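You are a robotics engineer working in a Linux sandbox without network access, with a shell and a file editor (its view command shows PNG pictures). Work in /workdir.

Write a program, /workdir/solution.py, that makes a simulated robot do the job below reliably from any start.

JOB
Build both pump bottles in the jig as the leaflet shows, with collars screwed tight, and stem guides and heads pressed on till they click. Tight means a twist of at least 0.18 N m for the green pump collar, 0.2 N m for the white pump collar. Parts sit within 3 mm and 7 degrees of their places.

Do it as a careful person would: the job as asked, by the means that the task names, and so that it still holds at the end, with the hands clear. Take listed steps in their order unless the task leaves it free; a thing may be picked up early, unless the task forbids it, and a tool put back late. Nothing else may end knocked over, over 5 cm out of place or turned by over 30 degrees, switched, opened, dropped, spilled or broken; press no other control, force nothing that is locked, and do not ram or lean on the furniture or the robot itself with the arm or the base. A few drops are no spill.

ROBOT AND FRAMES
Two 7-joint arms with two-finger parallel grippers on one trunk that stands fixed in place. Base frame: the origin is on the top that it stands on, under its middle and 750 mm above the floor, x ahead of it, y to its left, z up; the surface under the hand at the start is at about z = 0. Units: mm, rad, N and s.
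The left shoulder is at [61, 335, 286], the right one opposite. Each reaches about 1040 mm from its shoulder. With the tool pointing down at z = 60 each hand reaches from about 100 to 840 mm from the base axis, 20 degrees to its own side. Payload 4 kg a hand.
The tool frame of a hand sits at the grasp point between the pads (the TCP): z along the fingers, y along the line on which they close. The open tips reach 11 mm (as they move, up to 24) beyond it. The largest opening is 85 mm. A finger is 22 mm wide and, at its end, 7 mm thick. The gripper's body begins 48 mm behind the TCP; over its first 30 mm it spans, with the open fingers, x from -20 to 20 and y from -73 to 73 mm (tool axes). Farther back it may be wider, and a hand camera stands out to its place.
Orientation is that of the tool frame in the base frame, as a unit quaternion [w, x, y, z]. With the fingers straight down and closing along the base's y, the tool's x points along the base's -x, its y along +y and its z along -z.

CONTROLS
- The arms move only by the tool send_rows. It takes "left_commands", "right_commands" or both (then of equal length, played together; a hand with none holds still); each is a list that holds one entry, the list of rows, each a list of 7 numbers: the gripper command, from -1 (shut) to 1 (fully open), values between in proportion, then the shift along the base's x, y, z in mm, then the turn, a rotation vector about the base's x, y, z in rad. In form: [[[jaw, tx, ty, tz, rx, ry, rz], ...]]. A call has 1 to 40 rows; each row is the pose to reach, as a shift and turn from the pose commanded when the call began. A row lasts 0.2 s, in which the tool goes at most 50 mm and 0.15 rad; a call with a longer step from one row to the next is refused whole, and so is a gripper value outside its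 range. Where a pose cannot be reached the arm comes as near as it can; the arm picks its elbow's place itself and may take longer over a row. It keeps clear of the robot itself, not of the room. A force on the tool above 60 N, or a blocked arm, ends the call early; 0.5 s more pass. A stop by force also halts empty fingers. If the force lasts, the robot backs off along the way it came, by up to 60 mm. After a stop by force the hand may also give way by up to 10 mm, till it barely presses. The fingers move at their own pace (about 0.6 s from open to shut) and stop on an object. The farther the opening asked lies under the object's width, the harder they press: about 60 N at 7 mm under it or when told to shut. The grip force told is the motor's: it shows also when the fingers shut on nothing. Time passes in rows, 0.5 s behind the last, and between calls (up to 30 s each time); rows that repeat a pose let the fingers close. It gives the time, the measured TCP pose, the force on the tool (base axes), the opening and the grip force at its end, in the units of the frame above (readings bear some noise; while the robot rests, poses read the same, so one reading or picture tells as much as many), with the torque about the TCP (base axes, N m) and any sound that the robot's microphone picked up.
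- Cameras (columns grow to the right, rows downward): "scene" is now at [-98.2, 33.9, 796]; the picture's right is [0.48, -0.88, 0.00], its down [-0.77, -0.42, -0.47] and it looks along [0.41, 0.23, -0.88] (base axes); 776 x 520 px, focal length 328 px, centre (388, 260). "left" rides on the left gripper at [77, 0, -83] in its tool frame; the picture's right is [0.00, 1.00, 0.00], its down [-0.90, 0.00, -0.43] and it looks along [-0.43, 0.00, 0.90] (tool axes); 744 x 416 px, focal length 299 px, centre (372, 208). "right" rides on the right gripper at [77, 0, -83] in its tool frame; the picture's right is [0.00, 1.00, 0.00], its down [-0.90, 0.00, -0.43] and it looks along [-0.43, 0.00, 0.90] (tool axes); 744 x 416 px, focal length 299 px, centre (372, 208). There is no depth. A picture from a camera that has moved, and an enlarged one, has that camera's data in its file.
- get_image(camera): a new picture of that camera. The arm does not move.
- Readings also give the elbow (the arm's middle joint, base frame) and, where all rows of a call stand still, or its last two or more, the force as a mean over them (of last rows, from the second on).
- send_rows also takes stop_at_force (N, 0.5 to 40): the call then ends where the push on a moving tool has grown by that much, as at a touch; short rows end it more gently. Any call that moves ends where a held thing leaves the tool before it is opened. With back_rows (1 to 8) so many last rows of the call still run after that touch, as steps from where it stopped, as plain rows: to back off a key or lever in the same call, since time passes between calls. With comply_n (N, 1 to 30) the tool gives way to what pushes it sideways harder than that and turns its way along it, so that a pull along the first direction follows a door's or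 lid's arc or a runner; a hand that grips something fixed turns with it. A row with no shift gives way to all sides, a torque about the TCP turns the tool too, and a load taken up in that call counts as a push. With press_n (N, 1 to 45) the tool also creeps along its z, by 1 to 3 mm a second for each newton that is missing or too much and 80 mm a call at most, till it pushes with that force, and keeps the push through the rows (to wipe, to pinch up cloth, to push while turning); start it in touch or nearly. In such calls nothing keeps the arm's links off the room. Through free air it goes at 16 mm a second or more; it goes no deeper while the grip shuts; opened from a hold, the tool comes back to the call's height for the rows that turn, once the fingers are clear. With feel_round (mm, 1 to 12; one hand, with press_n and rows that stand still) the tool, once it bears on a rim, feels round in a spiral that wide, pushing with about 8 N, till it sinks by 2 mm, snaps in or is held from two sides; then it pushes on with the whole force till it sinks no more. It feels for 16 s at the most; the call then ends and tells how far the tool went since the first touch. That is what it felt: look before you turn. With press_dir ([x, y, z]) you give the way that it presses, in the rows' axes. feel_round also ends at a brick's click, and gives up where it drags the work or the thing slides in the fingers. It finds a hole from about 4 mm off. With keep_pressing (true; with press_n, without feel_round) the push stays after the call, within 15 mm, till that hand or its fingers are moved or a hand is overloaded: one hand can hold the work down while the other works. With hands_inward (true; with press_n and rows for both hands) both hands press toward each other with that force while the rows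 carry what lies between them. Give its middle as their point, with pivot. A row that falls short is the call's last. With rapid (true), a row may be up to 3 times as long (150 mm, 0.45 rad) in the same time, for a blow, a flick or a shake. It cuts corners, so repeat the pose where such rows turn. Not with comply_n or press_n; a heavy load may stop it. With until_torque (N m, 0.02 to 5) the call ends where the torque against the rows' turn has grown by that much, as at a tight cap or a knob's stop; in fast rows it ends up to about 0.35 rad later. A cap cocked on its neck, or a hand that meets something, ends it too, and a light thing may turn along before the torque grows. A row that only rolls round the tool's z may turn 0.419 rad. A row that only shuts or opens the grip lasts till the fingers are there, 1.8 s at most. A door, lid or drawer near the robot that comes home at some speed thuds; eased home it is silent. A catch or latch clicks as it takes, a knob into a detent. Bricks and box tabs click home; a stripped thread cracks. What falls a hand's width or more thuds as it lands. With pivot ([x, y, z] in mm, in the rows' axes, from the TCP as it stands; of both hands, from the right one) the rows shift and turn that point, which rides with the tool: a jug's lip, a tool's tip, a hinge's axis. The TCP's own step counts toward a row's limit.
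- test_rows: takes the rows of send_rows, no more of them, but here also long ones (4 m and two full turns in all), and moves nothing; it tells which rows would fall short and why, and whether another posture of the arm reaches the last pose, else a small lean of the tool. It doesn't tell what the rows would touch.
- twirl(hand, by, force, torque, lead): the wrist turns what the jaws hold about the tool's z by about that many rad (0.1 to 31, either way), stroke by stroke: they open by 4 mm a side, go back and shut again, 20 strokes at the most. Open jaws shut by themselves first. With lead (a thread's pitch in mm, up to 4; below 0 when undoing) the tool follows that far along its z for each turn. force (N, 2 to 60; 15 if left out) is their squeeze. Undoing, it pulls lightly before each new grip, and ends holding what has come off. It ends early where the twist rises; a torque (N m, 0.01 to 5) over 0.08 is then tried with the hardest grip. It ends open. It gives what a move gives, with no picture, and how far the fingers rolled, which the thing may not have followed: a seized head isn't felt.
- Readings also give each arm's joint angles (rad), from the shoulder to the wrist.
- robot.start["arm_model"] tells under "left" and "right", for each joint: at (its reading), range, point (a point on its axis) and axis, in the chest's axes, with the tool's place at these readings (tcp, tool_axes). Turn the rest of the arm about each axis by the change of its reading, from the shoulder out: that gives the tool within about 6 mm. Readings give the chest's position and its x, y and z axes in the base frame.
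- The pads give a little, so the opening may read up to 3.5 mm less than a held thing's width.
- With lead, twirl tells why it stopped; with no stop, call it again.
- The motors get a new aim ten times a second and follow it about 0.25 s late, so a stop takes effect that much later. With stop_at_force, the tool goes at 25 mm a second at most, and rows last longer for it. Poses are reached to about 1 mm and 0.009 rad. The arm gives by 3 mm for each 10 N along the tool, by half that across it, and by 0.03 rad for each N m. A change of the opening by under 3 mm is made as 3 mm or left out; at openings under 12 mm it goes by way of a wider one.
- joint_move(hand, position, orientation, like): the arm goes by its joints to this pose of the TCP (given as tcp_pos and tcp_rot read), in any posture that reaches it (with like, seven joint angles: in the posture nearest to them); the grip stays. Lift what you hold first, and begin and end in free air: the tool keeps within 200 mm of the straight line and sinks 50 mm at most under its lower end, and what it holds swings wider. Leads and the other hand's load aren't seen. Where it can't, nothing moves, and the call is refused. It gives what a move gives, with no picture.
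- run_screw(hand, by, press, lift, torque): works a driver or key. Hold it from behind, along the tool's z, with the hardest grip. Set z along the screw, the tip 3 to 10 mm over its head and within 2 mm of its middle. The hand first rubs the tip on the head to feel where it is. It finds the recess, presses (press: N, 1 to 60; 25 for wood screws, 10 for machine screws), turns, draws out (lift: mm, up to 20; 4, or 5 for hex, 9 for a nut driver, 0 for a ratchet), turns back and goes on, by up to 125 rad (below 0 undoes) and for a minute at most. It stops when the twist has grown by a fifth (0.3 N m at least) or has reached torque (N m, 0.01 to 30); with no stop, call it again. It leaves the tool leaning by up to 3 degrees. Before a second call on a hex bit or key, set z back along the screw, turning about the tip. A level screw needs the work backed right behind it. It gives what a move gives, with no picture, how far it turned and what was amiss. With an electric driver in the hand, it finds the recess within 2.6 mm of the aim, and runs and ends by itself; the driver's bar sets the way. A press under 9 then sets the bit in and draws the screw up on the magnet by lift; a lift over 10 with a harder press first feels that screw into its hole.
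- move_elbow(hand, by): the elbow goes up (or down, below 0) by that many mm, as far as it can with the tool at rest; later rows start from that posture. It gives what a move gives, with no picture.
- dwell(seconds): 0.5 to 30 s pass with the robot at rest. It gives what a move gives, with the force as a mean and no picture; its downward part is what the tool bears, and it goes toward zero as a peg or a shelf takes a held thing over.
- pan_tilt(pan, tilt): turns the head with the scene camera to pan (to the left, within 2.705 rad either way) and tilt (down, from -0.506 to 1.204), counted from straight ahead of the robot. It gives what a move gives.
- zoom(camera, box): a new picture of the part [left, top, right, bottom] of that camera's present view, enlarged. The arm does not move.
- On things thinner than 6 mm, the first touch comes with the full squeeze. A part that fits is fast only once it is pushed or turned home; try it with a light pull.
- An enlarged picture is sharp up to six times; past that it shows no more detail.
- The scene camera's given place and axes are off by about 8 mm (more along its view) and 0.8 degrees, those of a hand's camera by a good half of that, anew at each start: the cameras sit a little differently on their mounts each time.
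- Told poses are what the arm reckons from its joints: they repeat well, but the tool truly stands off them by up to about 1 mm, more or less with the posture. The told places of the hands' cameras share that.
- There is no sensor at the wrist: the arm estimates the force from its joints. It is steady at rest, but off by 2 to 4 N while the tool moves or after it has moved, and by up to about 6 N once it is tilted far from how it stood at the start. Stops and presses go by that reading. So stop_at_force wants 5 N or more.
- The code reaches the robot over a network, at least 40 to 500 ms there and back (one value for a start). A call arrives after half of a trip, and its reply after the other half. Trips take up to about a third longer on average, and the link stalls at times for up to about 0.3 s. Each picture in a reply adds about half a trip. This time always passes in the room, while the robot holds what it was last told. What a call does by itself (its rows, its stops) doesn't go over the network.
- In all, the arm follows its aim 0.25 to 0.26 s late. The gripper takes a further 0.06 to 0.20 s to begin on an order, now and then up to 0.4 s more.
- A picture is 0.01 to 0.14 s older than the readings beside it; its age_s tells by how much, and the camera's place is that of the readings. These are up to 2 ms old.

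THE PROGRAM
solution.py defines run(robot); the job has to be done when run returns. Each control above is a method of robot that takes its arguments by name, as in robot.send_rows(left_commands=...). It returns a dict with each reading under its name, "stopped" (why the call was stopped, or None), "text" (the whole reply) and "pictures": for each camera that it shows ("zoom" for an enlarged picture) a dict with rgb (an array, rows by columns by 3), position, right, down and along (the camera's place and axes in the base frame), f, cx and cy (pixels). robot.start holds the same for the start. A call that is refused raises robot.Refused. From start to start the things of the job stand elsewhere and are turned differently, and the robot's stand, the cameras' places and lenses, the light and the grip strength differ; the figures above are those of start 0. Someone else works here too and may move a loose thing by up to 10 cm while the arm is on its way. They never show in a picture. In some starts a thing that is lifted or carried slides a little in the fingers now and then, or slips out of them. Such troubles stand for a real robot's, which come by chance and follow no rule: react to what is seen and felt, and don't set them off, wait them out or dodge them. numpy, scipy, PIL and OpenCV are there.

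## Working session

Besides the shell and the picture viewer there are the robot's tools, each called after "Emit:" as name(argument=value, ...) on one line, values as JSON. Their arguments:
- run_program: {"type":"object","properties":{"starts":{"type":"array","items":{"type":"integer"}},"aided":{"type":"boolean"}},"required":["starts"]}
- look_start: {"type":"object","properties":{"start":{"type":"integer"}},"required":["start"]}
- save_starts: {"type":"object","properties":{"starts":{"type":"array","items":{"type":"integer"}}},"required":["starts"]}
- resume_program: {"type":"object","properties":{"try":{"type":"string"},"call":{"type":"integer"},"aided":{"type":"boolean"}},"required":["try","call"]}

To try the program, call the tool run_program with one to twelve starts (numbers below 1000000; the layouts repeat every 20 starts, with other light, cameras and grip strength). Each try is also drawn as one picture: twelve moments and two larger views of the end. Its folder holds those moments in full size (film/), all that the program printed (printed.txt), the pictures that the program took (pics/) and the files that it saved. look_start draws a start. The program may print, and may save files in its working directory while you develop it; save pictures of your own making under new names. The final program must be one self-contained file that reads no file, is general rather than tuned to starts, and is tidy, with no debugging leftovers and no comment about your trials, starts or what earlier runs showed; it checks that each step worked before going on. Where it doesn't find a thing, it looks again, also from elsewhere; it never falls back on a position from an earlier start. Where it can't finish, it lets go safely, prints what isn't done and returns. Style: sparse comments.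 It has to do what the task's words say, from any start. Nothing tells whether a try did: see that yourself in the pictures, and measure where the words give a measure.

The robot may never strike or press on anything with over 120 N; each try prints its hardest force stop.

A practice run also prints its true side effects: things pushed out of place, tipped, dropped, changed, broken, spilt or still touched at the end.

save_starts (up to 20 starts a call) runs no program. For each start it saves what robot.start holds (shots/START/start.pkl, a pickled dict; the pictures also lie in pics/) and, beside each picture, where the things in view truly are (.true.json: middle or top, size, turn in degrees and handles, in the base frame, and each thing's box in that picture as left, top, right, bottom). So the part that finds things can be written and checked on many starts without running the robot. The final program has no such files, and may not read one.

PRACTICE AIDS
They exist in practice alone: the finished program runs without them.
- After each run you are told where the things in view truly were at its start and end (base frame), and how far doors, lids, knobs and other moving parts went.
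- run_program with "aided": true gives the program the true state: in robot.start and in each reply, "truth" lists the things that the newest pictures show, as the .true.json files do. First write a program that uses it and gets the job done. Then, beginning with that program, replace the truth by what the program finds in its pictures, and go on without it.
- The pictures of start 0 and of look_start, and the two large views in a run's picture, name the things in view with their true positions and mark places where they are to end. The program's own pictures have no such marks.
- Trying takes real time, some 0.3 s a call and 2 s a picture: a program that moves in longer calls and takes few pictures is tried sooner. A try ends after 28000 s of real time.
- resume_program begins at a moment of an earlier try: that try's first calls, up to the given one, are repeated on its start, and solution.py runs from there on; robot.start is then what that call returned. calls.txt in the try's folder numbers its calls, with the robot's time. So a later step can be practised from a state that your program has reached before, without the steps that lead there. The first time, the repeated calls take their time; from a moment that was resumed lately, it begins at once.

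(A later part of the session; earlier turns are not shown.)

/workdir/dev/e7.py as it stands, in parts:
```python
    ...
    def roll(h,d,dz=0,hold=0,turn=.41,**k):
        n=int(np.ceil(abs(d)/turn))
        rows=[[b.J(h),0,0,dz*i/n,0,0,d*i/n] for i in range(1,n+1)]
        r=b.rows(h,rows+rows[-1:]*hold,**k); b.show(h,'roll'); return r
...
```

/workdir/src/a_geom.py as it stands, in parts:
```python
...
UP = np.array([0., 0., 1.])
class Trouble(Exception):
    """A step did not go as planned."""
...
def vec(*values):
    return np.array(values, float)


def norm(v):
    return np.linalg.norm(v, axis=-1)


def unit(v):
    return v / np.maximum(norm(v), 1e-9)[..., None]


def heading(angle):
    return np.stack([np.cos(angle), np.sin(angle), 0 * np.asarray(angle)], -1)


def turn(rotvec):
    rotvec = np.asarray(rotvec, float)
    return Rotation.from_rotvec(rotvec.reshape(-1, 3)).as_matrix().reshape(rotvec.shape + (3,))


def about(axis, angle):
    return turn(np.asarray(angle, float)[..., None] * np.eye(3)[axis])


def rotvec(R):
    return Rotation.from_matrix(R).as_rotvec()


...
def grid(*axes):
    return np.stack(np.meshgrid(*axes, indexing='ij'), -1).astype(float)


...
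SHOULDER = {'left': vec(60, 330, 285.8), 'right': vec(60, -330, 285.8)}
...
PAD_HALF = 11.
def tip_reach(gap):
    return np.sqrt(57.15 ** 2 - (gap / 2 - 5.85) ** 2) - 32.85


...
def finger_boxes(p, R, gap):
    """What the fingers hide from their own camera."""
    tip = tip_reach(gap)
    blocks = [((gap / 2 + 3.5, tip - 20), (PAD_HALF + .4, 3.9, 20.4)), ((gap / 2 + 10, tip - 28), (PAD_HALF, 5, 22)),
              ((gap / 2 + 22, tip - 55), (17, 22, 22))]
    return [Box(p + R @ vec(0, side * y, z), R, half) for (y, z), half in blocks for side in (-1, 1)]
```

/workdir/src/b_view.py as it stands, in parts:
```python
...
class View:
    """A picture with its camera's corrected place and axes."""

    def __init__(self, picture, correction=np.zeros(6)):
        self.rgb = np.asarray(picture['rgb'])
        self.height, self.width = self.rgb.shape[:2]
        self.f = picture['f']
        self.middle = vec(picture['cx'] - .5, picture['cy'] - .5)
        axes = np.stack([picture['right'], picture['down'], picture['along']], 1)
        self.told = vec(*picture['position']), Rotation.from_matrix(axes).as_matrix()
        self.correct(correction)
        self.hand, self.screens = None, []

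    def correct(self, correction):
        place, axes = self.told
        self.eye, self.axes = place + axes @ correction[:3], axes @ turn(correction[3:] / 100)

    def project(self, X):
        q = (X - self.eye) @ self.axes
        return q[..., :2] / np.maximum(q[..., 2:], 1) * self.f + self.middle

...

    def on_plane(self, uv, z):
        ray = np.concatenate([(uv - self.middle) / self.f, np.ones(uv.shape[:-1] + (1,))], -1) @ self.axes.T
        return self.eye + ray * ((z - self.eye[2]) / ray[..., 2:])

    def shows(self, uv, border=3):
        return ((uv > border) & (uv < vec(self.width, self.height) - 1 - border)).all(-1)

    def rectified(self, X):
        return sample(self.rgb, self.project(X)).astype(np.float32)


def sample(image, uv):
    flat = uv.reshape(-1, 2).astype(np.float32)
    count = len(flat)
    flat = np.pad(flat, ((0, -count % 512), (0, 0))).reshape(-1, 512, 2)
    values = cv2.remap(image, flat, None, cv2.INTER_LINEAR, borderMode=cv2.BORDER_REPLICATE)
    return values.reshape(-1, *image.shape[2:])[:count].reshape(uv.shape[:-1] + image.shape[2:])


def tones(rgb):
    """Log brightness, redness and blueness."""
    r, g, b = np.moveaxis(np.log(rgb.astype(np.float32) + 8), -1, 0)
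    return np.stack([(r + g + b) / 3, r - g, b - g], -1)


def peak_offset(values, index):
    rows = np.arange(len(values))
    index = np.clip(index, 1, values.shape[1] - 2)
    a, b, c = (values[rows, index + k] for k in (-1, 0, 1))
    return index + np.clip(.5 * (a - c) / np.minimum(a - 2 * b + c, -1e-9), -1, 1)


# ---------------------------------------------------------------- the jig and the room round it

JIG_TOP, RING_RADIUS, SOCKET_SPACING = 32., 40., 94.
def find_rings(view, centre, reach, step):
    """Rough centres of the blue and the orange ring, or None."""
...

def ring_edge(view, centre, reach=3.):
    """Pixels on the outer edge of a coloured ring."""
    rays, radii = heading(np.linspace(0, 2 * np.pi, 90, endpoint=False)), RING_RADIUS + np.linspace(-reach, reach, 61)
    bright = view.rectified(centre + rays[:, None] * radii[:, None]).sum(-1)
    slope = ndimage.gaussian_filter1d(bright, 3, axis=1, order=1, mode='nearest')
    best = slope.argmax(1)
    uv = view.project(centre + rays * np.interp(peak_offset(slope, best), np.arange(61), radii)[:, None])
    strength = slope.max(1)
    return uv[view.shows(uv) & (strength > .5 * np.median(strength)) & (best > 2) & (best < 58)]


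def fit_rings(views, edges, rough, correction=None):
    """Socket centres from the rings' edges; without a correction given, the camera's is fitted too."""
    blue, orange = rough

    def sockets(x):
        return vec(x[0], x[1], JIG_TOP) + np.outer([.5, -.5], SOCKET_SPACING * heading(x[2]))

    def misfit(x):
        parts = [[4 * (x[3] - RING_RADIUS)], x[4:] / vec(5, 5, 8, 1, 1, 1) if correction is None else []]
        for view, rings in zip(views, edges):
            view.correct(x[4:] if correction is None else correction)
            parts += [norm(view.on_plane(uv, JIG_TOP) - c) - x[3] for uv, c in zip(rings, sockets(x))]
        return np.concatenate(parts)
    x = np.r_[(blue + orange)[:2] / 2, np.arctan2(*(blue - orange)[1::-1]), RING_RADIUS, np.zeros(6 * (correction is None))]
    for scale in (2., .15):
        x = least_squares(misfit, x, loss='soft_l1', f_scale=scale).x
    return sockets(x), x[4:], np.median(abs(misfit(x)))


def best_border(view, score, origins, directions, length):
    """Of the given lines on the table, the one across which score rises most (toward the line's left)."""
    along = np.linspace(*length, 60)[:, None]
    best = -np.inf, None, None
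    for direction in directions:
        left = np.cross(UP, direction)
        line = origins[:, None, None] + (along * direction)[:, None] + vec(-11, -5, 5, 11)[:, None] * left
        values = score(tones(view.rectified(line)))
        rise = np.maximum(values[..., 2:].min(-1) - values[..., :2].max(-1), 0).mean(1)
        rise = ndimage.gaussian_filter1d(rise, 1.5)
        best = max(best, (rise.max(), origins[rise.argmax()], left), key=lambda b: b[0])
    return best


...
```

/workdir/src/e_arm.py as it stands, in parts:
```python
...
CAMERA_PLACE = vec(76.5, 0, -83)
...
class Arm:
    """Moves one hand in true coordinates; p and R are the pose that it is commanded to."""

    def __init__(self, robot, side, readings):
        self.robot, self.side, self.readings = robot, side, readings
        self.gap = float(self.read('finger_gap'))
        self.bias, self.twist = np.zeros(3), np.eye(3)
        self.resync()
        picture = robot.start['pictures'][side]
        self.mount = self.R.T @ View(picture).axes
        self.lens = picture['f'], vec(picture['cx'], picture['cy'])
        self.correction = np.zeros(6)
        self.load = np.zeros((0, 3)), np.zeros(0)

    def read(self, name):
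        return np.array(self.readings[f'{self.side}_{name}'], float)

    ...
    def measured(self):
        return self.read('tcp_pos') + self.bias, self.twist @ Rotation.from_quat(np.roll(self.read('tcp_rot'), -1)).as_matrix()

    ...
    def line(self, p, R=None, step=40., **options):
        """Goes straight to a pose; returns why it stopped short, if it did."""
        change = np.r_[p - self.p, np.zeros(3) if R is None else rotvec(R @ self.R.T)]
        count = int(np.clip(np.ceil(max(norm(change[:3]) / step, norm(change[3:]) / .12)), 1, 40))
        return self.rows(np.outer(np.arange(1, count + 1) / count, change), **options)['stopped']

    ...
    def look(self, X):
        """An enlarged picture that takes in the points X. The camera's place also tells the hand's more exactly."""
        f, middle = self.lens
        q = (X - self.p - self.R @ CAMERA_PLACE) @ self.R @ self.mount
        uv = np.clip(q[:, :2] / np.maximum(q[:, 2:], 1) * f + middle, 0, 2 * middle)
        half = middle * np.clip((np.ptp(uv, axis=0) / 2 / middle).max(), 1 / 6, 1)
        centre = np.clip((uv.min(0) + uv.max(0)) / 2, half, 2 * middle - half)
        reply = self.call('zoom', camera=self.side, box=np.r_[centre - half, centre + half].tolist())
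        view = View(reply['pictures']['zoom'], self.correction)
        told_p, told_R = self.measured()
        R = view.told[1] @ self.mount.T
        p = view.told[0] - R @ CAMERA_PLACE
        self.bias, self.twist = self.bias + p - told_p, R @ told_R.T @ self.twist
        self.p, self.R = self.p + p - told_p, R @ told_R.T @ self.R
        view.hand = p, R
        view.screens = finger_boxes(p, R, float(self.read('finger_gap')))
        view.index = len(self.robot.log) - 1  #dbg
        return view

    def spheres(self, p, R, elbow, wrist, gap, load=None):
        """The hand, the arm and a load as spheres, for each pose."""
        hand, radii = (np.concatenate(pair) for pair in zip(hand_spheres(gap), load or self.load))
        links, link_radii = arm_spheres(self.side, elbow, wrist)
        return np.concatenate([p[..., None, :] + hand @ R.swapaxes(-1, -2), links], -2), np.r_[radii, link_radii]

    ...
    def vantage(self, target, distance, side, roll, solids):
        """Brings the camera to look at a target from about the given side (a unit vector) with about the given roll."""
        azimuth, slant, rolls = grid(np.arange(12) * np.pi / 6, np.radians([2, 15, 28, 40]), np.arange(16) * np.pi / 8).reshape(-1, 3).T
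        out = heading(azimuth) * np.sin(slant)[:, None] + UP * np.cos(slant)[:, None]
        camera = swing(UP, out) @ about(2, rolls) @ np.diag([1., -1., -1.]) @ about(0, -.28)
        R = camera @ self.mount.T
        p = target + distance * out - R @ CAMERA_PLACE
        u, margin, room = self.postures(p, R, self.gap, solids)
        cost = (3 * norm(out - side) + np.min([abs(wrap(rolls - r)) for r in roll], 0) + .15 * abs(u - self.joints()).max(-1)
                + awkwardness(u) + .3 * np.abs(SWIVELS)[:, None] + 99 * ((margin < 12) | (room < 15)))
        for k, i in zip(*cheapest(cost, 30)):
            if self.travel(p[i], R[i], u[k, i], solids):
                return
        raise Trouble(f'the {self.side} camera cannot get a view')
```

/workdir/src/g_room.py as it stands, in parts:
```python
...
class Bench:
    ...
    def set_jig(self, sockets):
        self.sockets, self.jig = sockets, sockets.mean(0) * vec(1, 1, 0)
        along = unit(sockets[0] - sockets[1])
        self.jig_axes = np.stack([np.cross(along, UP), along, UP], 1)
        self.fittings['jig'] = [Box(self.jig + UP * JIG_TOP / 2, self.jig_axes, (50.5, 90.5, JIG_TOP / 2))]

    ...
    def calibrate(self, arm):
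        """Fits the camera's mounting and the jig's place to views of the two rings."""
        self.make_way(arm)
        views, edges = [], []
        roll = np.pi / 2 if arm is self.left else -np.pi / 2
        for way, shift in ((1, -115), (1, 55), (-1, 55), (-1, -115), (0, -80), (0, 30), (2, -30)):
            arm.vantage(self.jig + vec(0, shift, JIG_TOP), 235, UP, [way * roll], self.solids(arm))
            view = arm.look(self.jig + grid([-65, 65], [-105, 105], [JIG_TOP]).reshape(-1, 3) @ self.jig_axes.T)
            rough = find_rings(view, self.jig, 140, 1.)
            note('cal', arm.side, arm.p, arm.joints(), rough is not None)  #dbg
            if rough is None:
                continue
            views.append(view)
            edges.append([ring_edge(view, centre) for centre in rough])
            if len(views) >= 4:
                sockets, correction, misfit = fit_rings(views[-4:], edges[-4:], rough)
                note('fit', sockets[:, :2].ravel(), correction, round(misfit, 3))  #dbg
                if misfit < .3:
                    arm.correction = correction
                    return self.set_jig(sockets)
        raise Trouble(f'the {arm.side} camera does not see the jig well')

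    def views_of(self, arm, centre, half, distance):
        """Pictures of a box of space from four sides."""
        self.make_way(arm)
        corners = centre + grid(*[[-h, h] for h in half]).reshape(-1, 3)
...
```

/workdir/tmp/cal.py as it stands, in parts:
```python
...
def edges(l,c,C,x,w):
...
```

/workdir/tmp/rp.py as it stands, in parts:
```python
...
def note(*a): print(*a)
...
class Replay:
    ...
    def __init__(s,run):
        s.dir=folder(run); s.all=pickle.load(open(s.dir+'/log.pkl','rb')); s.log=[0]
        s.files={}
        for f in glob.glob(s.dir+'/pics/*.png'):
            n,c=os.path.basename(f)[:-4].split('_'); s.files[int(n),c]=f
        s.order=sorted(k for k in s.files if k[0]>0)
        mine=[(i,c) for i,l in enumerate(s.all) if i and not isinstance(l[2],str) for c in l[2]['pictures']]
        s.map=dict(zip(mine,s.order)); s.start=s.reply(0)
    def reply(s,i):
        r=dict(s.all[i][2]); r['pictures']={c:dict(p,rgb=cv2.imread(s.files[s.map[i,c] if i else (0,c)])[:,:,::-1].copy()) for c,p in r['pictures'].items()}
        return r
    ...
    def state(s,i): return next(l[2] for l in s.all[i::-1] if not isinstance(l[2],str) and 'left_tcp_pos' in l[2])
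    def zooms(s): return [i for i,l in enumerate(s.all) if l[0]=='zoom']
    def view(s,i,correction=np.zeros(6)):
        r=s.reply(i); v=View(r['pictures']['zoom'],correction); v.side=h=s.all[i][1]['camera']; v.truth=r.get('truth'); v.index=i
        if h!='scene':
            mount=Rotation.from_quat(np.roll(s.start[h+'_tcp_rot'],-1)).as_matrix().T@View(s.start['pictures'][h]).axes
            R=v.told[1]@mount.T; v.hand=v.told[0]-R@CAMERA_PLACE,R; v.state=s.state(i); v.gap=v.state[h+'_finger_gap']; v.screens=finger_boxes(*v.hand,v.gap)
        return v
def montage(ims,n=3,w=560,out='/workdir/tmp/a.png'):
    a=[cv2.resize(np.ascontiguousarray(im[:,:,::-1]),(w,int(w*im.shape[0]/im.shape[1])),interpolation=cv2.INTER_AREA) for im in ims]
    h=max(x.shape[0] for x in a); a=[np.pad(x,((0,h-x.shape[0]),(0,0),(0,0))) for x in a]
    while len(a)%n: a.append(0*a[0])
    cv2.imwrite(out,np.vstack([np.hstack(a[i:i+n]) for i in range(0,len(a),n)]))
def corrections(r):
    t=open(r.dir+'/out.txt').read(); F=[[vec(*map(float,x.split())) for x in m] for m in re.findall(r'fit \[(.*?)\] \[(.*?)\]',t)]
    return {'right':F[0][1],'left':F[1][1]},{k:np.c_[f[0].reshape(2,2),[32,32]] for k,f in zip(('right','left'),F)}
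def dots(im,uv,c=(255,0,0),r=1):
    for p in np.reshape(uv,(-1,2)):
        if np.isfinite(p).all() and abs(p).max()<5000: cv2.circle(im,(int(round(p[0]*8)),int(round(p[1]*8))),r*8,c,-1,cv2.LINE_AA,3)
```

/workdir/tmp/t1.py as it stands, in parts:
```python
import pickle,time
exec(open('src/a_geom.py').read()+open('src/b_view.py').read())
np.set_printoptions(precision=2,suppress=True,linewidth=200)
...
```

View /workdir/tmp/a.png

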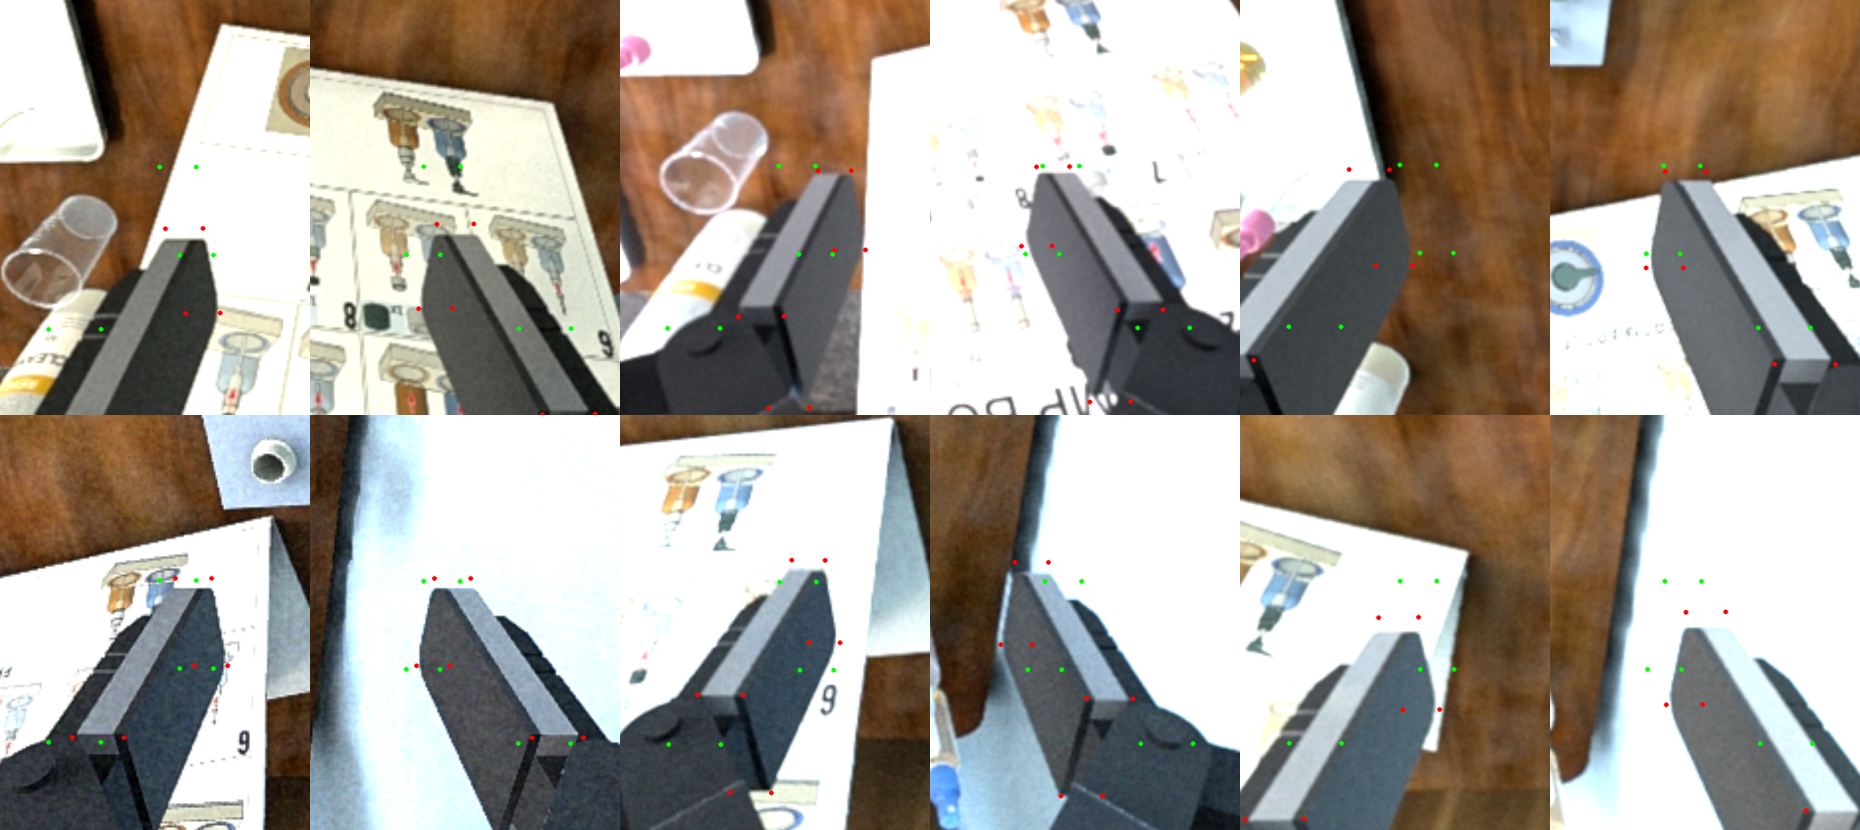

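```bash
cd /workdir; python3 - <<'EOF'
s=open('src/b_view.py').read()
a=s.index('def peak_offset'); b=s.index('# ---------------------------------------------------------------- the jig')
s=s[:a]+'''def strongest(values, offsets):
    """Where each row of values peaks, between the samples, and how high; the ends do not count."""
    rows, index = np.arange(len(values)), values[:, 1:-1].argmax(1) + 1
    a, b, c = (values[rows, index + k] for k in (-1, 0, 1))
    place = index + np.clip(.5 * (a - c) / np.minimum(a - 2 * b + c, -1e-9), -1, 1)
    return np.interp(place, np.arange(len(offsets)), offsets), b * (b >= np.maximum(a, c))


def bright_edge(view, X, toward, reach):
    """Pixels near the points X where the picture turns brighter toward the given side, and which points have one."""
    offsets = np.linspace(-reach, reach, 61)
    bright = view.rectified(X[:, None] + toward[:, None] * offsets[:, None]).sum(-1)
    shift, strength = strongest(ndimage.gaussian_filter1d(bright, 3, axis=1, order=1, mode='nearest'), offsets)
    uv = view.project(X + toward * shift[:, None])
    return uv, view.shows(uv) & (strength > .5 * np.median(strength))


'''+s[b:]
a=s.index('def ring_edge'); b=s.index('def fit_rings')
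s=s[:a]+'''def ring_edge(view, centre):
    """Pixels on the outer edge of a coloured ring."""
    rays = heading(np.linspace(0, 2 * np.pi, 90, endpoint=False))
    uv, found = bright_edge(view, centre + RING_RADIUS * rays, rays, 3.)
    return uv[found]


'''+s[b:]
open('src/b_view.py','w').write(s)
EOF
cat > tmp/t4.py <<'EOF'
from tmp.rp import *
O=[]
for f in sorted(glob.glob('runs/023*')):
  r=Replay(f); C,_=corrections(r)
  for h in C:
    v=View(r.start['pictures'][h],C[h]); R=Rotation.from_quat(np.roll(r.start[h+'_tcp_rot'],-1)).as_matrix(); p=v.told[0]-R@CAMERA_PLACE; g=r.start[h+'_finger_gap']; o=[g]
    for s in (-1,1):
        X=np.array([(11,s*(g/2+1.2),tip_reach(g)-z) for z in np.linspace(6,34,15)]); uv,ok=bright_edge(v,X@R.T+p,np.tile(R[:,1]*s,(15,1)),3.)
        ray=np.c_[(uv-v.middle)/v.f,np.ones(15)]@v.axes.T@R; e=(v.eye-p)@R; Y=e+ray*((11-e[0])/ray[:,:1]); y=Y[:,1]*s-g/2; o+=[np.median(y[:5]),np.median(y[-5:])]
        X=np.array([(11,s*(g/2+y),tip_reach(g)-37.5) for y in np.linspace(2.5,6,6)]); uv,ok=bright_edge(v,X@R.T+p,np.tile(R[:,2],(6,1)),4.)
        ray=np.c_[(uv-v.middle)/v.f,np.ones(6)]@v.axes.T@R; Y=e+ray*((11-e[0])/ray[:,:1]); o+=[np.median(tip_reach(g)-Y[:,2]),Y[:,2].std()]
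    O.append(o); print(f[-3:],h[0],np.array(o))
print(np.median(O,0))
EOF
python3 -m tmp.t4
```

```text
100 r [85.    1.21  1.18 36.89  0.02  2.14  2.27 36.43  0.02]
100 l [85.    1.86  1.86 37.32  0.01  1.35  1.36 37.1   0.05]
105 r [85.1   1.44  1.49 36.95  0.03  1.35  1.32 37.09  0.03]
105 l [85.1   1.41  1.44 37.45  0.04  1.3   1.23 37.68  1.27]
106 r [85.2   1.18  1.2  37.14  0.02  1.19  1.19 37.18  0.04]
106 l [85.2   1.42  1.42 37.68  0.02  1.06  1.08 37.72  0.95]
111 r [85.2   1.33  1.3  36.41  0.03  1.38  1.47 36.21  0.03]
111 l [85.2   1.42  1.42 37.6   0.03  1.31  1.31 38.16  1.06]
117 r [85.2   1.36  1.41 37.34  0.04  1.21  1.24 37.38  0.03]
117 l [85.2   1.46  1.45 37.64  0.03  1.35  1.37 37.61  0.06]
121 r [85.1   1.41  1.35 36.96  0.01  1.17  1.11 37.06  0.06]
121 l [85.1   1.37  1.31 37.2   0.01  1.55  1.51 39.45  1.05]
128 r [85.3   1.27  1.3  36.84  0.06  0.98  0.98 37.    0.05]
128 l [85.3   1.44  1.46 37.58  0.02  1.19  1.16 37.82  0.05]
132 r [85.1   2.23  2.42 35.61  1.28  2.48  2.51 35.99  1.24]
132 l [85.1   0.82  0.84 38.12  0.01  2.08  2.13 38.03  0.02]
143 r [85.2   1.5   1.62 36.61  0.04  1.61  1.66 36.68  0.02]
143 l [85.2   1.57  1.63 37.23  0.01  1.81  1.81 37.43  0.02]
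150 r [85.1   1.4   1.5  36.77  0.05  1.67  1.72 36.86  0.05]
150 l [85.1   1.68  1.75 36.94  0.01  1.52  1.56 37.08  0.06]
[85.15  1.42  1.43 37.17  0.02  1.35  1.37 37.14  0.05]
```

```bash
cd /workdir; python3 - <<'EOF'
s=open('src/b_view.py').read()
a=s.index('def fit_rings'); b=s.index('def best_border')
s=s[:a]+'''def pad_misfit(view, gap):
    """Finds two sharp edges on each fingertip; returns a function that tells how far off the camera sees them."""
    p, R = view.hand
    rows = [(side * (gap / 2 + 1.35), z, side, 0) for side in (-1, 1) for z in np.linspace(8, 34, 12)]
    rows += [(side * (gap / 2 + y), 37.4, 0, 1) for side in (-1, 1) for y in np.linspace(2.7, 5.7, 10)]
    X = p + np.array([(PAD_HALF, y, tip_reach(gap) - z) for y, z, _, _ in rows]) @ R.T
    toward = np.array([(0, y, z) for _, _, y, z in rows]) @ R.T
    uv, found = bright_edge(view, X, toward, 2.5)
    return lambda: ((view.eye - X) * unit(np.cross(view.rays(uv), np.cross(toward, R[:, 0])))).sum(1)[found]


def fit_rings(views, edges, rough, correction=None, more=np.array):
    """Socket centres from the rings' edges; without a correction given, the camera's is fitted too."""
    blue, orange = rough

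    def sockets(x):
        return vec(x[0], x[1], JIG_TOP) + np.outer([.5, -.5], SOCKET_SPACING * heading(x[2]))

    def misfit(x):
        parts = [[4 * (x[3] - RING_RADIUS)]]
        if correction is None:
            parts += [x[4:] / vec(8, 8, 12, 1, 1, 1), more(x[4:])]
        for view, rings in zip(views, edges):
            view.correct(x[4:] if correction is None else correction)
            parts += [norm(view.on_plane(uv, JIG_TOP) - c) - x[3] for uv, c in zip(rings, sockets(x))]
        return np.concatenate(parts)
    x = np.r_[(blue + orange)[:2] / 2, np.arctan2(*(blue - orange)[1::-1]), RING_RADIUS, np.zeros(6 * (correction is None))]
    for scale in (2., .5):
        x = least_squares(misfit, x, loss='soft_l1', f_scale=scale).x
    return sockets(x), x[4:], np.median(abs(misfit(x)))


'''+s[b:]
s=s.replace('''    def on_plane(self, uv, z):
        ray = np.concatenate([(uv - self.middle) / self.f, np.ones(uv.shape[:-1] + (1,))], -1) @ self.axes.T
''','''    def rays(self, uv):
        return np.concatenate([(uv - self.middle) / self.f, np.ones(uv.shape[:-1] + (1,))], -1) @ self.axes.T

    def on_plane(self, uv, z):
        ray = self.rays(uv)
''')
s=s.replace('''    return lambda: ((view.eye - X) * unit(np.cross(view.rays(uv), np.cross(toward, R[:, 0])))).sum(1)[found]
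''','''
    def misfit(correction):
        view.correct(correction)
        return 8 * ((view.eye - X) * unit(np.cross(view.rays(uv), np.cross(toward, R[:, 0])))).sum(1)[found]
    return misfit
''').replace("more=np.array","more=lambda correction: []")
open('src/b_view.py','w').write(s)
EOF
cat > tmp/t5.py <<'EOF'
from tmp.rp import *
out={}
for f in sorted(glob.glob('runs/023*')):
  r=Replay(f); C,S=corrections(r); z=r.zooms(); out[f[-3:]]={}
  for h,zz in (('right',z[:4]),('left',z[8:12])):
    V=[r.view(i) for i in zz]; ro=[find_rings(v,S[h].mean(0),140,1.) for v in V]; E=[[ring_edge(v,c) for c in x] for v,x in zip(V,ro)]
    s0,c0,m0=fit_rings(V,E,ro[0])
    v=View(r.start['pictures'][h],c0); R=Rotation.from_quat(np.roll(r.start[h+'_tcp_rot'],-1)).as_matrix(); v.hand=v.told[0]-R@CAMERA_PLACE,R
    pm=pad_misfit(v,r.start[h+'_finger_gap']); s1,c1,m1=fit_rings(V,E,ro[0],more=pm)
    cast=[]
    for w in V:
        X=s1.mean(0)+grid([-45,-42,42,45],[-6,0,6],[0]).reshape(-1,3); t=tones(w.rectified(X)); cast.append(np.median(t,0))
    cast=np.array(cast)
    print(f[-3:],h[0],s1[0,:2],round(s1[0,0]-s1[1,0],2),c1-c0,'%.2f %.2f pad %.2f'%(m0,m1,np.median(abs(pm(c1)))/8),np.median(cast,0),cast.std(0))
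    out[f[-3:]][h]=s1,c1,np.median(cast,0)
pickle.dump(out,open('tmp/cal.pkl','wb'))
EOF
python3 -m tmp.t5
```

```text
100 r [177.65 298.07] 0.12 [-0.61  1.05 -0.01  0.42  0.19  0.12] 0.13 0.18 pad 0.03 [ 4.99 -0.   -0.08] [0.07 0.   0.  ]
100 l [177.84 297.62] -0.14 [ 0.31  0.44  0.2   0.2  -0.11  0.03] 0.09 0.11 pad 0.07 [ 4.86  0.03 -0.11] [0.05 0.   0.  ]
105 r [226.49 196.55] -0.03 [ 0.05  0.21 -0.22  0.06 -0.02 -0.03] 0.07 0.08 pad 0.02 [ 5.    0.02 -0.15] [0.03 0.   0.01]
105 l [227.06 196.71] 0.06 [ 0.06 -0.05  0.09 -0.01 -0.02 -0.05] 0.06 0.07 pad 0.03 [ 4.96  0.04 -0.15] [0.05 0.   0.  ]
106 r [278.54 295.7 ] 0.01 [-0.05  0.1  -0.35  0.01  0.02 -0.02] 0.05 0.09 pad 0.04 [ 5.13 -0.03 -0.07] [0.08 0.   0.  ]
106 l [277.54 296.21] 0.09 [ 0.18 -0.37  0.06 -0.14 -0.06 -0.03] 0.06 0.07 pad 0.02 [ 5.22 -0.02 -0.08] [0.05 0.   0.  ]
111 r [279.16 297.58] -0.01 [-0.06  0.5  -0.75  0.11  0.01  0.03] 0.06 0.14 pad 0.06 [ 5.   -0.01 -0.07] [0.07 0.   0.  ]
111 l [278.36 296.32] 0.02 [ 0.07 -0.08  0.18 -0.01 -0.02 -0.02] 0.05 0.06 pad 0.02 [ 4.95 -0.01 -0.08] [0.05 0.   0.  ]
117 r [278.69 295.26] 0.11 [ 0.08 -0.02 -0.11 -0.02 -0.02 -0.02] 0.05 0.06 pad 0.02 [ 4.93  0.01 -0.08] [0.01 0.   0.  ]
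117 l [277.38 296.3 ] -0.04 [ 0.09 -0.04  0.24  0.02 -0.03 -0.  ] 0.06 0.09 pad 0.02 [ 5.02 -0.05 -0.06] [0.03 0.   0.  ]
121 r [276.88 295.92] 0.25 [ 0.15  0.18 -0.41  0.02 -0.05 -0.04] 0.06 0.11 pad 0.04 [ 4.88  0.06 -0.17] [0.04 0.   0.  ]
121 l [276.64 297.4 ] -0.05 [-0.14  0.24  0.04  0.09  0.05 -0.02] 0.07 0.08 pad 0.04 [ 4.91  0.02 -0.14] [0.08 0.01 0.  ]
128 r [278.56 296.29] -0.02 [ 0.2  -0.02 -0.64 -0.07 -0.06 -0.05] 0.05 0.12 pad 0.05 [ 4.84 -0.07 -0.06] [0.04 0.01 0.  ]
128 l [278.31 296.2 ] 0.08 [ 0.17 -0.27  0.13 -0.09 -0.04 -0.07] 0.05 0.07 pad 0.03 [ 4.97 -0.05 -0.06] [0.03 0.   0.  ]
132 r [179.71 297.64] -0.18 [-0.22  2.11  0.45  0.88  0.09 -0.12] 0.25 0.30 pad 0.04 [ 5.22  0.01 -0.04] [0.04 0.   0.  ]
132 l [179.55 296.84] 0.08 [-0.72  0.18  0.77  0.16  0.23  0.07] 0.16 0.17 pad 0.04 [ 5.2   0.03 -0.08] [0.02 0.   0.  ]
143 r [226.98 348.41] -0.13 [-0.09  0.72 -0.21  0.28  0.04 -0.02] 0.07 0.09 pad 0.03 [ 4.99 -0.02 -0.09] [0.02 0.   0.  ]
143 l [228.1  348.03] 0.07 [-0.22  0.58  0.38  0.27  0.08 -0.02] 0.07 0.08 pad 0.03 [ 4.88  0.   -0.11] [0.09 0.01 0.01]
150 r [278.87 346.03] 0.05 [-0.22  0.58 -0.15  0.22  0.08 -0.01] 0.08 0.12 pad 0.02 [ 4.92 -0.03 -0.09] [0.03 0.   0.  ]
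150 l [277.47 346.62] 0.06 [ 0.12  0.51  0.06  0.2  -0.03 -0.05] 0.25 0.23 pad 0.02 [ 4.98 -0.01 -0.07] [0.04 0.01 0.  ]
```

```bash
cd /workdir; cat > tmp/t6.py <<'EOF'
from tmp.rp import *
cal=pickle.load(open('tmp/cal.pkl','rb'))
for s,h in (('132','right'),('132','left'),('150','left'),('100','right'),('128','right')):
    r=Replay('023_start'+s); S,c,_=cal[s][h]; z=r.zooms(); print(s,h,c)
    for i in (z[:4] if h=='right' else z[8:12]):
        v=r.view(i,c); E=[ring_edge(v,x) for x in S]
        def mis(x): return np.concatenate([norm(v.on_plane(uv,32+x[3])-(S.mean(0)+vec(x[0],x[1],x[3])+k*47*heading(np.pi/2+x[2]/100)))-40 for uv,k in zip(E,(1,-1))])
        x=least_squares(mis,np.zeros(4),loss='soft_l1',f_scale=.2).x
        cm=r.all[i-1][1]
        print('  ',x,'%.2f'%np.median(abs(mis(x))),[len(e) for e in E],vec(*v.state[h+'_joint angles']),v.hand[0]-cm['position'],vec(*v.state[h+'_tcp_pos'])-cm['position'],r.all[i][2]['pictures']['zoom']['age_s'])
EOF
python3 -m tmp.t6
```

```text
132 right [ -3.71  -1.51 -10.84  -0.23   0.52   0.65]
   [ 0.25  0.71  0.2  -1.1 ] 0.07 [90, 90] [ 1.08  0.63 -0.7   1.59  0.58  1.14 -1.96] [1.49 1.48 0.4 ] [ 0.26 -0.22  0.45] 0.034
   [-0.57 -0.08  0.18 -0.87] 0.10 [90, 90] [ 1.31  0.55 -0.01  1.69 -0.34  0.54 -1.09] [ 0.94  1.37 -0.04] [-0.08 -0.05 -0.03] 0.033
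   [ 0.48 -0.27  0.19 -1.26] 0.08 [90, 90] [ 1.22  1.11 -0.06  0.45 -0.08  1.66  1.89] [ 0.74  0.89 -0.03] [-0.17  0.09 -0.17] 0.028
   [-0.45  0.04  0.26 -0.44] 0.12 [90, 90] [ 1.11  0.66  0.01  1.37 -0.16  1.22  2.1 ] [ 0.13  0.94 -0.38] [-0.28 -0.28 -0.01] 0.017
132 left [-1.63  0.31 -1.08 -0.01  0.3   0.  ]
   [ 0.17  0.17 -0.08 -0.42] 0.07 [90, 90] [ 0.71  0.19 -0.04  2.15 -0.09  0.93  2.45] [ 0.41 -0.1  -0.45] [-0.05 -0.03 -0.31] 0.026
   [-0.15  0.02 -0.1  -0.59] 0.07 [90, 90] [ 0.51  0.15 -0.02  2.27  0.16  0.99  2.48] [ 0.29 -0.12 -0.09] [-0.61  0.27  0.43] 0.036
   [-0.15  0.28 -0.02 -0.64] 0.08 [90, 90] [-0.05  0.01  0.38  2.41 -0.14  1.06  0.49] [ 0.98  0.82 -0.19] [-0.22  0.54  0.17] 0.024
   [-0.18 -0.2  -0.11 -0.65] 0.06 [90, 90] [ 1.26 -0.03 -0.19  2.4   0.18  0.78 -1.58] [ 1.35  0.2  -0.48] [-0.26 -0.18 -0.31] 0.02
150 left [-2.04  0.55 -0.99 -0.05 -0.28  0.19]
   [ 0.3   0.19 -0.07 -0.46] 0.06 [90, 90] [ 0.45  0.3   0.    2.   -0.04  0.99  2.71] [-0.78 -0.03  0.14] [0.04 0.31 0.27] 0.091
   [-0.33 -0.15 -0.07 -0.89] 0.07 [90, 90] [-0.82  0.49 -1.02  2.01  0.42  1.11  2.71] [-0.85 -0.05  0.06] [0.41 0.34 0.4 ] 0.097
   [ 0.31 -0.44 -0.06 -0.57] 0.06 [90, 90] [-0.83 -0.01 -0.16  2.4  -0.26  0.88  0.82] [-0.08  0.04 -0.5 ] [ 0.07  0.56 -0.32] 0.095
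   [-0.4   0.41 -0.06 -0.48] 0.06 [90, 90] [ 0.97 -0.05  0.02  2.43  0.21  0.72 -1.1 ] [-0.31  0.1   0.18] [0.02 0.23 0.26] 0.091
100 right [ 0.03 -0.36 -2.71 -0.66  0.1   1.03]
   [ 0.03 -0.05 -0.13 -0.33] 0.07 [90, 90] [ 1.08  0.63 -0.69  1.59  0.57  1.15 -1.95] [-0.16  1.74  0.76] [-0.06  0.69  0.42] 0.036
   [-0.15  0.23 -0.19 -0.19] 0.08 [90, 90] [ 1.29  0.55 -0.01  1.68 -0.34  0.56 -1.07] [-0.05  1.64  0.22] [0.29 0.59 0.08] 0.046
   [-0.07 -0.3  -0.09  0.2 ] 0.08 [90, 90] [ 1.21  1.11 -0.05  0.45 -0.09  1.66  1.9 ] [-0.45  1.19  0.1 ] [ 0.34  0.27 -0.28] 0.033
   [ 0.1   0.41 -0.1  -0.11] 0.08 [90, 90] [ 1.1   0.67  0.02  1.37 -0.17  1.22  2.12] [-0.31  1.15  0.51] [-0.07 -0.29  0.08] 0.024
128 right [-2.75 -2.76 -2.49 -0.06 -0.62  0.65]
   [-0.    0.19 -0.    0.23] 0.07 [90, 90] [ 1.29  0.53  0.01  1.61  0.15  0.98 -1.36] [ 0.75 -0.58  0.38] [-0.42  0.46 -0.33] 0.022
   [ 0.01 -0.28  0.02  0.09] 0.07 [90, 90] [ 1.4   0.86  0.03  0.98  0.14  1.25 -1.42] [ 1.06 -0.87  0.73] [-0.08  0.17 -0.18] 0.036
   [ 0.04 -0.17  0.04 -0.07] 0.09 [90, 88] [ 1.06  1.05 -0.07  0.57 -0.08  1.55  1.66] [-0.03 -1.1   0.45] [-0.34 -0.18 -0.09] 0.043
   [-0.03  0.12  0.05  0.03] 0.09 [90, 90] [ 0.94  0.76  0.02  1.18 -0.14  1.34  2.26] [-0.12 -1.28  0.13] [-0.47 -0.29  0.2 ] 0.043
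```

```bash
cd /workdir; cat > tmp/t6.py <<'EOF'
from tmp.rp import *
cal=pickle.load(open('tmp/cal.pkl','rb')); T=[]
for s in cal:
  r=Replay('023_start'+s); z=r.zooms()
  for h in ('right','left'):
    S,c,_=cal[s][h]; V=[r.view(i,c) for i in (z[:4] if h=='right' else z[8:12])]; E=[[ring_edge(v,x) for x in S] for v in V]; T0=[v.told for v in V]; o=[]
    v=View(r.start['pictures'][h],c); R=Rotation.from_quat(np.roll(r.start[h+'_tcp_rot'],-1)).as_matrix(); v.hand=v.told[0]-R@CAMERA_PLACE,R
    pm=pad_misfit(v,r.start[h+'_finger_gap'])
    for a in (-.5,0,.5,1):
        for v,t in zip(V,T0): v.told=t[0]+a*(vec(*v.state[h+'_tcp_pos'])-v.hand[0]),t[1]
        s1,c1,m=fit_rings(V,E,S,more=pm); o.append(m); o.append(norm(s1[0,:2]-{'100':(178,297),'132':(178,297),'105':(228,197),'143':(228,347),'150':(278,347)}.get(s,(278,297))))
    T.append(o)
print(np.sqrt((np.array(T)**2).mean(0)).reshape(4,2))
EOF
python3 -m tmp.t6
```

```text
[[0.16 1.83]
 [0.13 1.28]
 [0.12 0.77]
 [0.13 0.49]]
```

```bash
cd /workdir; python3 - <<'EOF'
s=open('tmp/t6.py').read()
s=s.replace("for a in (-.5,0,.5,1):","for a,b in ((1,0),(1,.5),(1,1),(1,1.5),(.7,1)):")
s=s.replace("v.told=t[0]+a*(vec(*v.state[h+'_tcp_pos'])-v.hand[0]),t[1]","Rt=Rotation.from_quat(np.roll(v.state[h+'_tcp_rot'],-1)).as_matrix(); D=turn(b*rotvec(Rt@v.hand[1].T)); v.told=v.hand[0]+a*(vec(*v.state[h+'_tcp_pos'])-v.hand[0])+D@v.hand[1]@CAMERA_PLACE,D@t[1]")
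s=s.replace("reshape(4,2))","reshape(-1,2)); print(np.array(T)[:,[0,4]].T)")
open('tmp/t6.py','w').write(s)
EOF
python3 -m tmp.t6
```

```text
[[0.13 0.49]
 [0.12 0.49]
 [0.14 0.52]
 [0.17 0.58]
 [0.14 0.56]]
[[0.1  0.1  0.1  0.08 0.09 0.1  0.11 0.06 0.14 0.1  0.15 0.06 0.08 0.11 0.2  0.3  0.08 0.07 0.11 0.13]
 [0.09 0.11 0.14 0.16 0.14 0.15 0.14 0.12 0.12 0.15 0.11 0.1  0.22 0.09 0.16 0.26 0.1  0.09 0.15 0.07]]
```

```bash
cd /workdir; python3 - <<'EOF'
s=open('src/e_arm.py').read()
s=s.replace("        self.bias, self.twist = np.zeros(3), np.eye(3)\n","")
s=s.replace("return self.read('tcp_pos') + self.bias, self.twist @ Rotation","return self.read('tcp_pos'), Rotation")
a=s.index("        view = View(reply['pictures']['zoom']"); b=s.index("    def spheres")
s=s[:a]+'''        return self.view(reply['pictures']['zoom'])

    def view(self, picture):
        view = View(picture, cast=self.cast)
        p, R = self.read('tcp_pos'), view.axes @ self.mount.T
        view.hand, view.told = (p, R), (p + R @ CAMERA_PLACE, view.axes)
        view.screens = finger_boxes(p, R, float(self.read('finger_gap')))
        view.correct(self.correction)
        view.index = len(self.robot.log) - 1  #dbg
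        return view

'''+s[b:]
s=s.replace(" The camera's place also tells the hand's more exactly.","")
s=s.replace('"""Moves one hand in true coordinates; p and R are the pose that it is commanded to."""','"""One hand; p and R are the pose that it is commanded to."""')
s=s.replace("        self.correction = np.zeros(6)\n","        self.correction, self.cast = np.zeros(6), np.zeros(3)\n        self.first_view, self.first_gap = self.view(picture), self.gap\n")
s=s.replace('''        count = int(np.clip(np.ceil(max(norm(change[:3]) / step, norm(change[3:]) / .12)), 1, 40))
        return self.rows(np.outer(np.arange(1, count + 1) / count, change), **options)['stopped']''','''        count = int(np.clip(np.ceil(max(norm(change[:3]) / step, norm(change[3:]) / .12)), 1, 39))
        return self.rows(np.outer(np.minimum(np.arange(1, count + 2) / count, 1), change), **options)['stopped']''')
s=s.replace("about(0, -.28)","about(0, -.22)")
open('src/e_arm.py','w').write(s)
s=open('src/b_view.py').read()
s=s.replace("def __init__(self, picture, correction=np.zeros(6)):","def __init__(self, picture, cast=np.zeros(3)):")
s=s.replace("        self.correct(correction)\n        self.hand, self.screens = None, []\n","        self.eye, self.axes = self.told\n        self.cast, self.hand, self.screens = cast, None, []\n")
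open('src/b_view.py','w').write(s)
s=open('src/g_room.py').read()
a=s.index("            if len(views) >= 4:"); b=s.index("        raise Trouble(f'the {arm.side} camera does not")
s=s[:a]+'''            if len(views) >= 4:
                arm.first_view.correct(fit_rings(views[-4:], edges[-4:], rough)[1])
                sockets, correction, misfit = fit_rings(views[-4:], edges[-4:], rough, more=pad_misfit(arm.first_view, arm.first_gap))
                if misfit < .5:
                    self.set_jig(sockets)
                    bare = sockets.mean(0) + grid([-44, -40, 40, 44], [-6, 0, 6], [0]).reshape(-1, 3) @ self.jig_axes.T
                    arm.correction = correction
                    arm.cast = np.median([tones(view.rectified(bare)) for view in views], (0, 1)) * vec(0, 1, 1)
                    note('fit', sockets[:, :2].ravel(), correction, arm.cast, round(misfit, 3))  #dbg
                    return
'''+s[b:]
open('src/g_room.py','w').write(s)
s=open('tmp/rp.py').read()
a=s.index("    def view(s"); b=s.index("def montage")
s=s[:a]+'''    def view(s,i):
        r=s.reply(i); h=s.all[i][1]['camera']
        if not hasattr(s,'arms'):
            s.arms={k:Arm(s,k,dict(s.start)) for k in SHOULDER}
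            F=[[vec(*map(float,x.split())) for x in m] for m in re.findall(r'fit \\[(.*?)\\] \\[(.*?)\\] \\[(.*?)\\]',open(s.dir+'/out.txt').read())]
            if '/023_' in s.dir and os.path.exists('/workdir/tmp/cal.pkl'):
                c=pickle.load(open('/workdir/tmp/cal.pkl','rb'))[s.dir[-3:]]; F=[(c[k][0][:,:2],c[k][1],c[k][2]*vec(0,1,1)) for k in ('right','left')]
            for k,f in zip(('right','left'),F): s.arms[k].correction,s.arms[k].cast=f[1:]; s.sockets=np.c_[f[0].reshape(2,2),[32,32]]
        a=s.arms[h]; a.readings=s.state(i); v=a.view(r['pictures']['zoom']); v.side=h; v.truth=r.get('truth'); v.index=i; v.state=a.readings
        return v
'''+s[b:]
a=s.index("def corrections"); b=s.index("def dots")
s=s[:a]+s[b:]+'''
def truth(r):
    T={}
    for l in r.all:
        if not isinstance(l[2],str):
            for t in l[2].get('truth') or []: T[t['name'],tuple(t['centre'])]=t
    return list(T.values())
'''
open('tmp/rp.py','w').write(s)
EOF
cat > tmp/t5.py <<'EOF'
from tmp.rp import *
out={}; os.remove('tmp/cal.pkl')
for f in sorted(glob.glob('runs/023*')):
  r=Replay(f); z=r.zooms(); out[f[-3:]]={}; J=find_rings(View(r.start['pictures']['scene']),vec(300,100,0),500,2.).mean(0)
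  for h,zz in (('right',z[:4]),('left',z[8:12])):
    V=[r.view(i) for i in zz]; ro=[find_rings(v,J,140,1.) for v in V]; E=[[ring_edge(v,c) for c in x] for v,x in zip(V,ro)]; a=r.arms[h]
    a.first_view.correct(fit_rings(V,E,ro[0])[1]); s1,c1,m1=fit_rings(V,E,ro[0],more=pad_misfit(a.first_view,a.first_gap))
    X=s1.mean(0)+grid([-45,-42,42,45],[-6,0,6],[0]).reshape(-1,3)
    out[f[-3:]][h]=s1,c1,np.median([tones(w.rectified(X)) for w in V],(0,1))
pickle.dump(out,open('tmp/cal.pkl','wb'))
EOF
python3 -m tmp.t5; cat > tmp/t7.py <<'EOF'
from tmp.rp import *
import collections
D=collections.defaultdict(list); ims=[]
for f in sorted(glob.glob('runs/023*')):
    r=Replay(f); z=r.zooms(); T=truth(r)
    for k in (4,6,13,15):
        v=r.view(z[k]); t=tones(cv2.GaussianBlur(v.rgb,(0,0),1))-v.cast
        if k in(6,15) and len(ims)<16: ims.append(np.clip(np.stack([128+t[...,1]*400,128-(t[...,1]+t[...,2])*300,128+t[...,2]*400],-1),0,255).astype(np.uint8))
        def add(n,X):
            uv=v.project(X.reshape(-1,3)); uv=uv[v.shows(uv)]
            if len(uv)>3: D[n].append(np.median(sample(t.astype(np.float32),uv),0))
        for p in T:
            c=vec(*p['centre']); n=p['name']; ring=heading(np.linspace(0,6.28,20)); e=unit((v.eye-c)*vec(1,1,0))
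            if p.get('tilt'): continue
            if k<8:
                if 'collar' in n: add(n[:5]+' top',c+9*UP+12.3*ring); add(n[:5]+' side',c+14*e+grid([0],[0],np.linspace(-6,4,6)))
                if 'guide' in n: add(n[:5]+' top',c+6*UP+8*ring); add(n[:5]+' side',c+11.5*e+grid([0],[0],np.linspace(-4,3,6)))
                if 'piston' in n: add('piston',c+grid([0],[0],np.linspace(-15,15,9))); 
                if 'spring' in n: add('spring',c+grid([-4,0,4],[-4,0,4],[-8,0,8]))
                if 'parts board' in n or 'ball' in n: add('board',c*vec(1,1,0)+6*UP+grid([-15,15,20],[-15,15],[0]))
                if 'jig' in n: add('table',c*vec(1,1,0)+grid([-20,20,60],[-330,-300],[0]))
            else:
                if 'bottle' in n: add(n,c+grid([-12,0,12],[-12,0,12],[0,20]))
                if 'chamber' in n and 'board' not in n: add('chamber',c+52.5*UP+11*ring); add('rack',c+50*UP+20*ring)
for n,a in D.items(): print('%20s'%n,len(a),*np.percentile(a,[3,50,97],axis=0).T)
montage(ims,4,480)
EOF
python3 -m tmp.t7
```

```text
Traceback (most recent call last):
  File "/workdir/tmp/t5.py", line 6, in <module>
    V=[r.view(i) for i in zz]; ro=[find_rings(v,J,140,1.) for v in V]; E=[[ring_edge(v,c) for c in x] for v,x in zip(V,ro)]; a=r.arms[h]
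       ~~~~~~^^^
  File "/workdir/tmp/rp.py", line 40, in view
    a=s.arms[h]; a.readings=s.state(i); v=a.view(r['pictures']['zoom']); v.side=h; v.truth=r.get('truth'); v.index=i; v.state=a.readings
      ~~~~~~^^^
TypeError: 'function' object is not subscriptable
Traceback (most recent call last):
  File "/workdir/tmp/t7.py", line 7, in <module>
    v=r.view(z[k]); t=tones(cv2.GaussianBlur(v.rgb,(0,0),1))-v.cast
  File "/workdir/tmp/rp.py", line 40, in view
    a=s.arms[h]; a.readings=s.state(i); v=a.view(r['pictures']['zoom']); v.side=h; v.truth=r.get('truth'); v.index=i; v.state=a.readings
      ~~~~~~^^^
TypeError: 'function' object is not subscriptable
```

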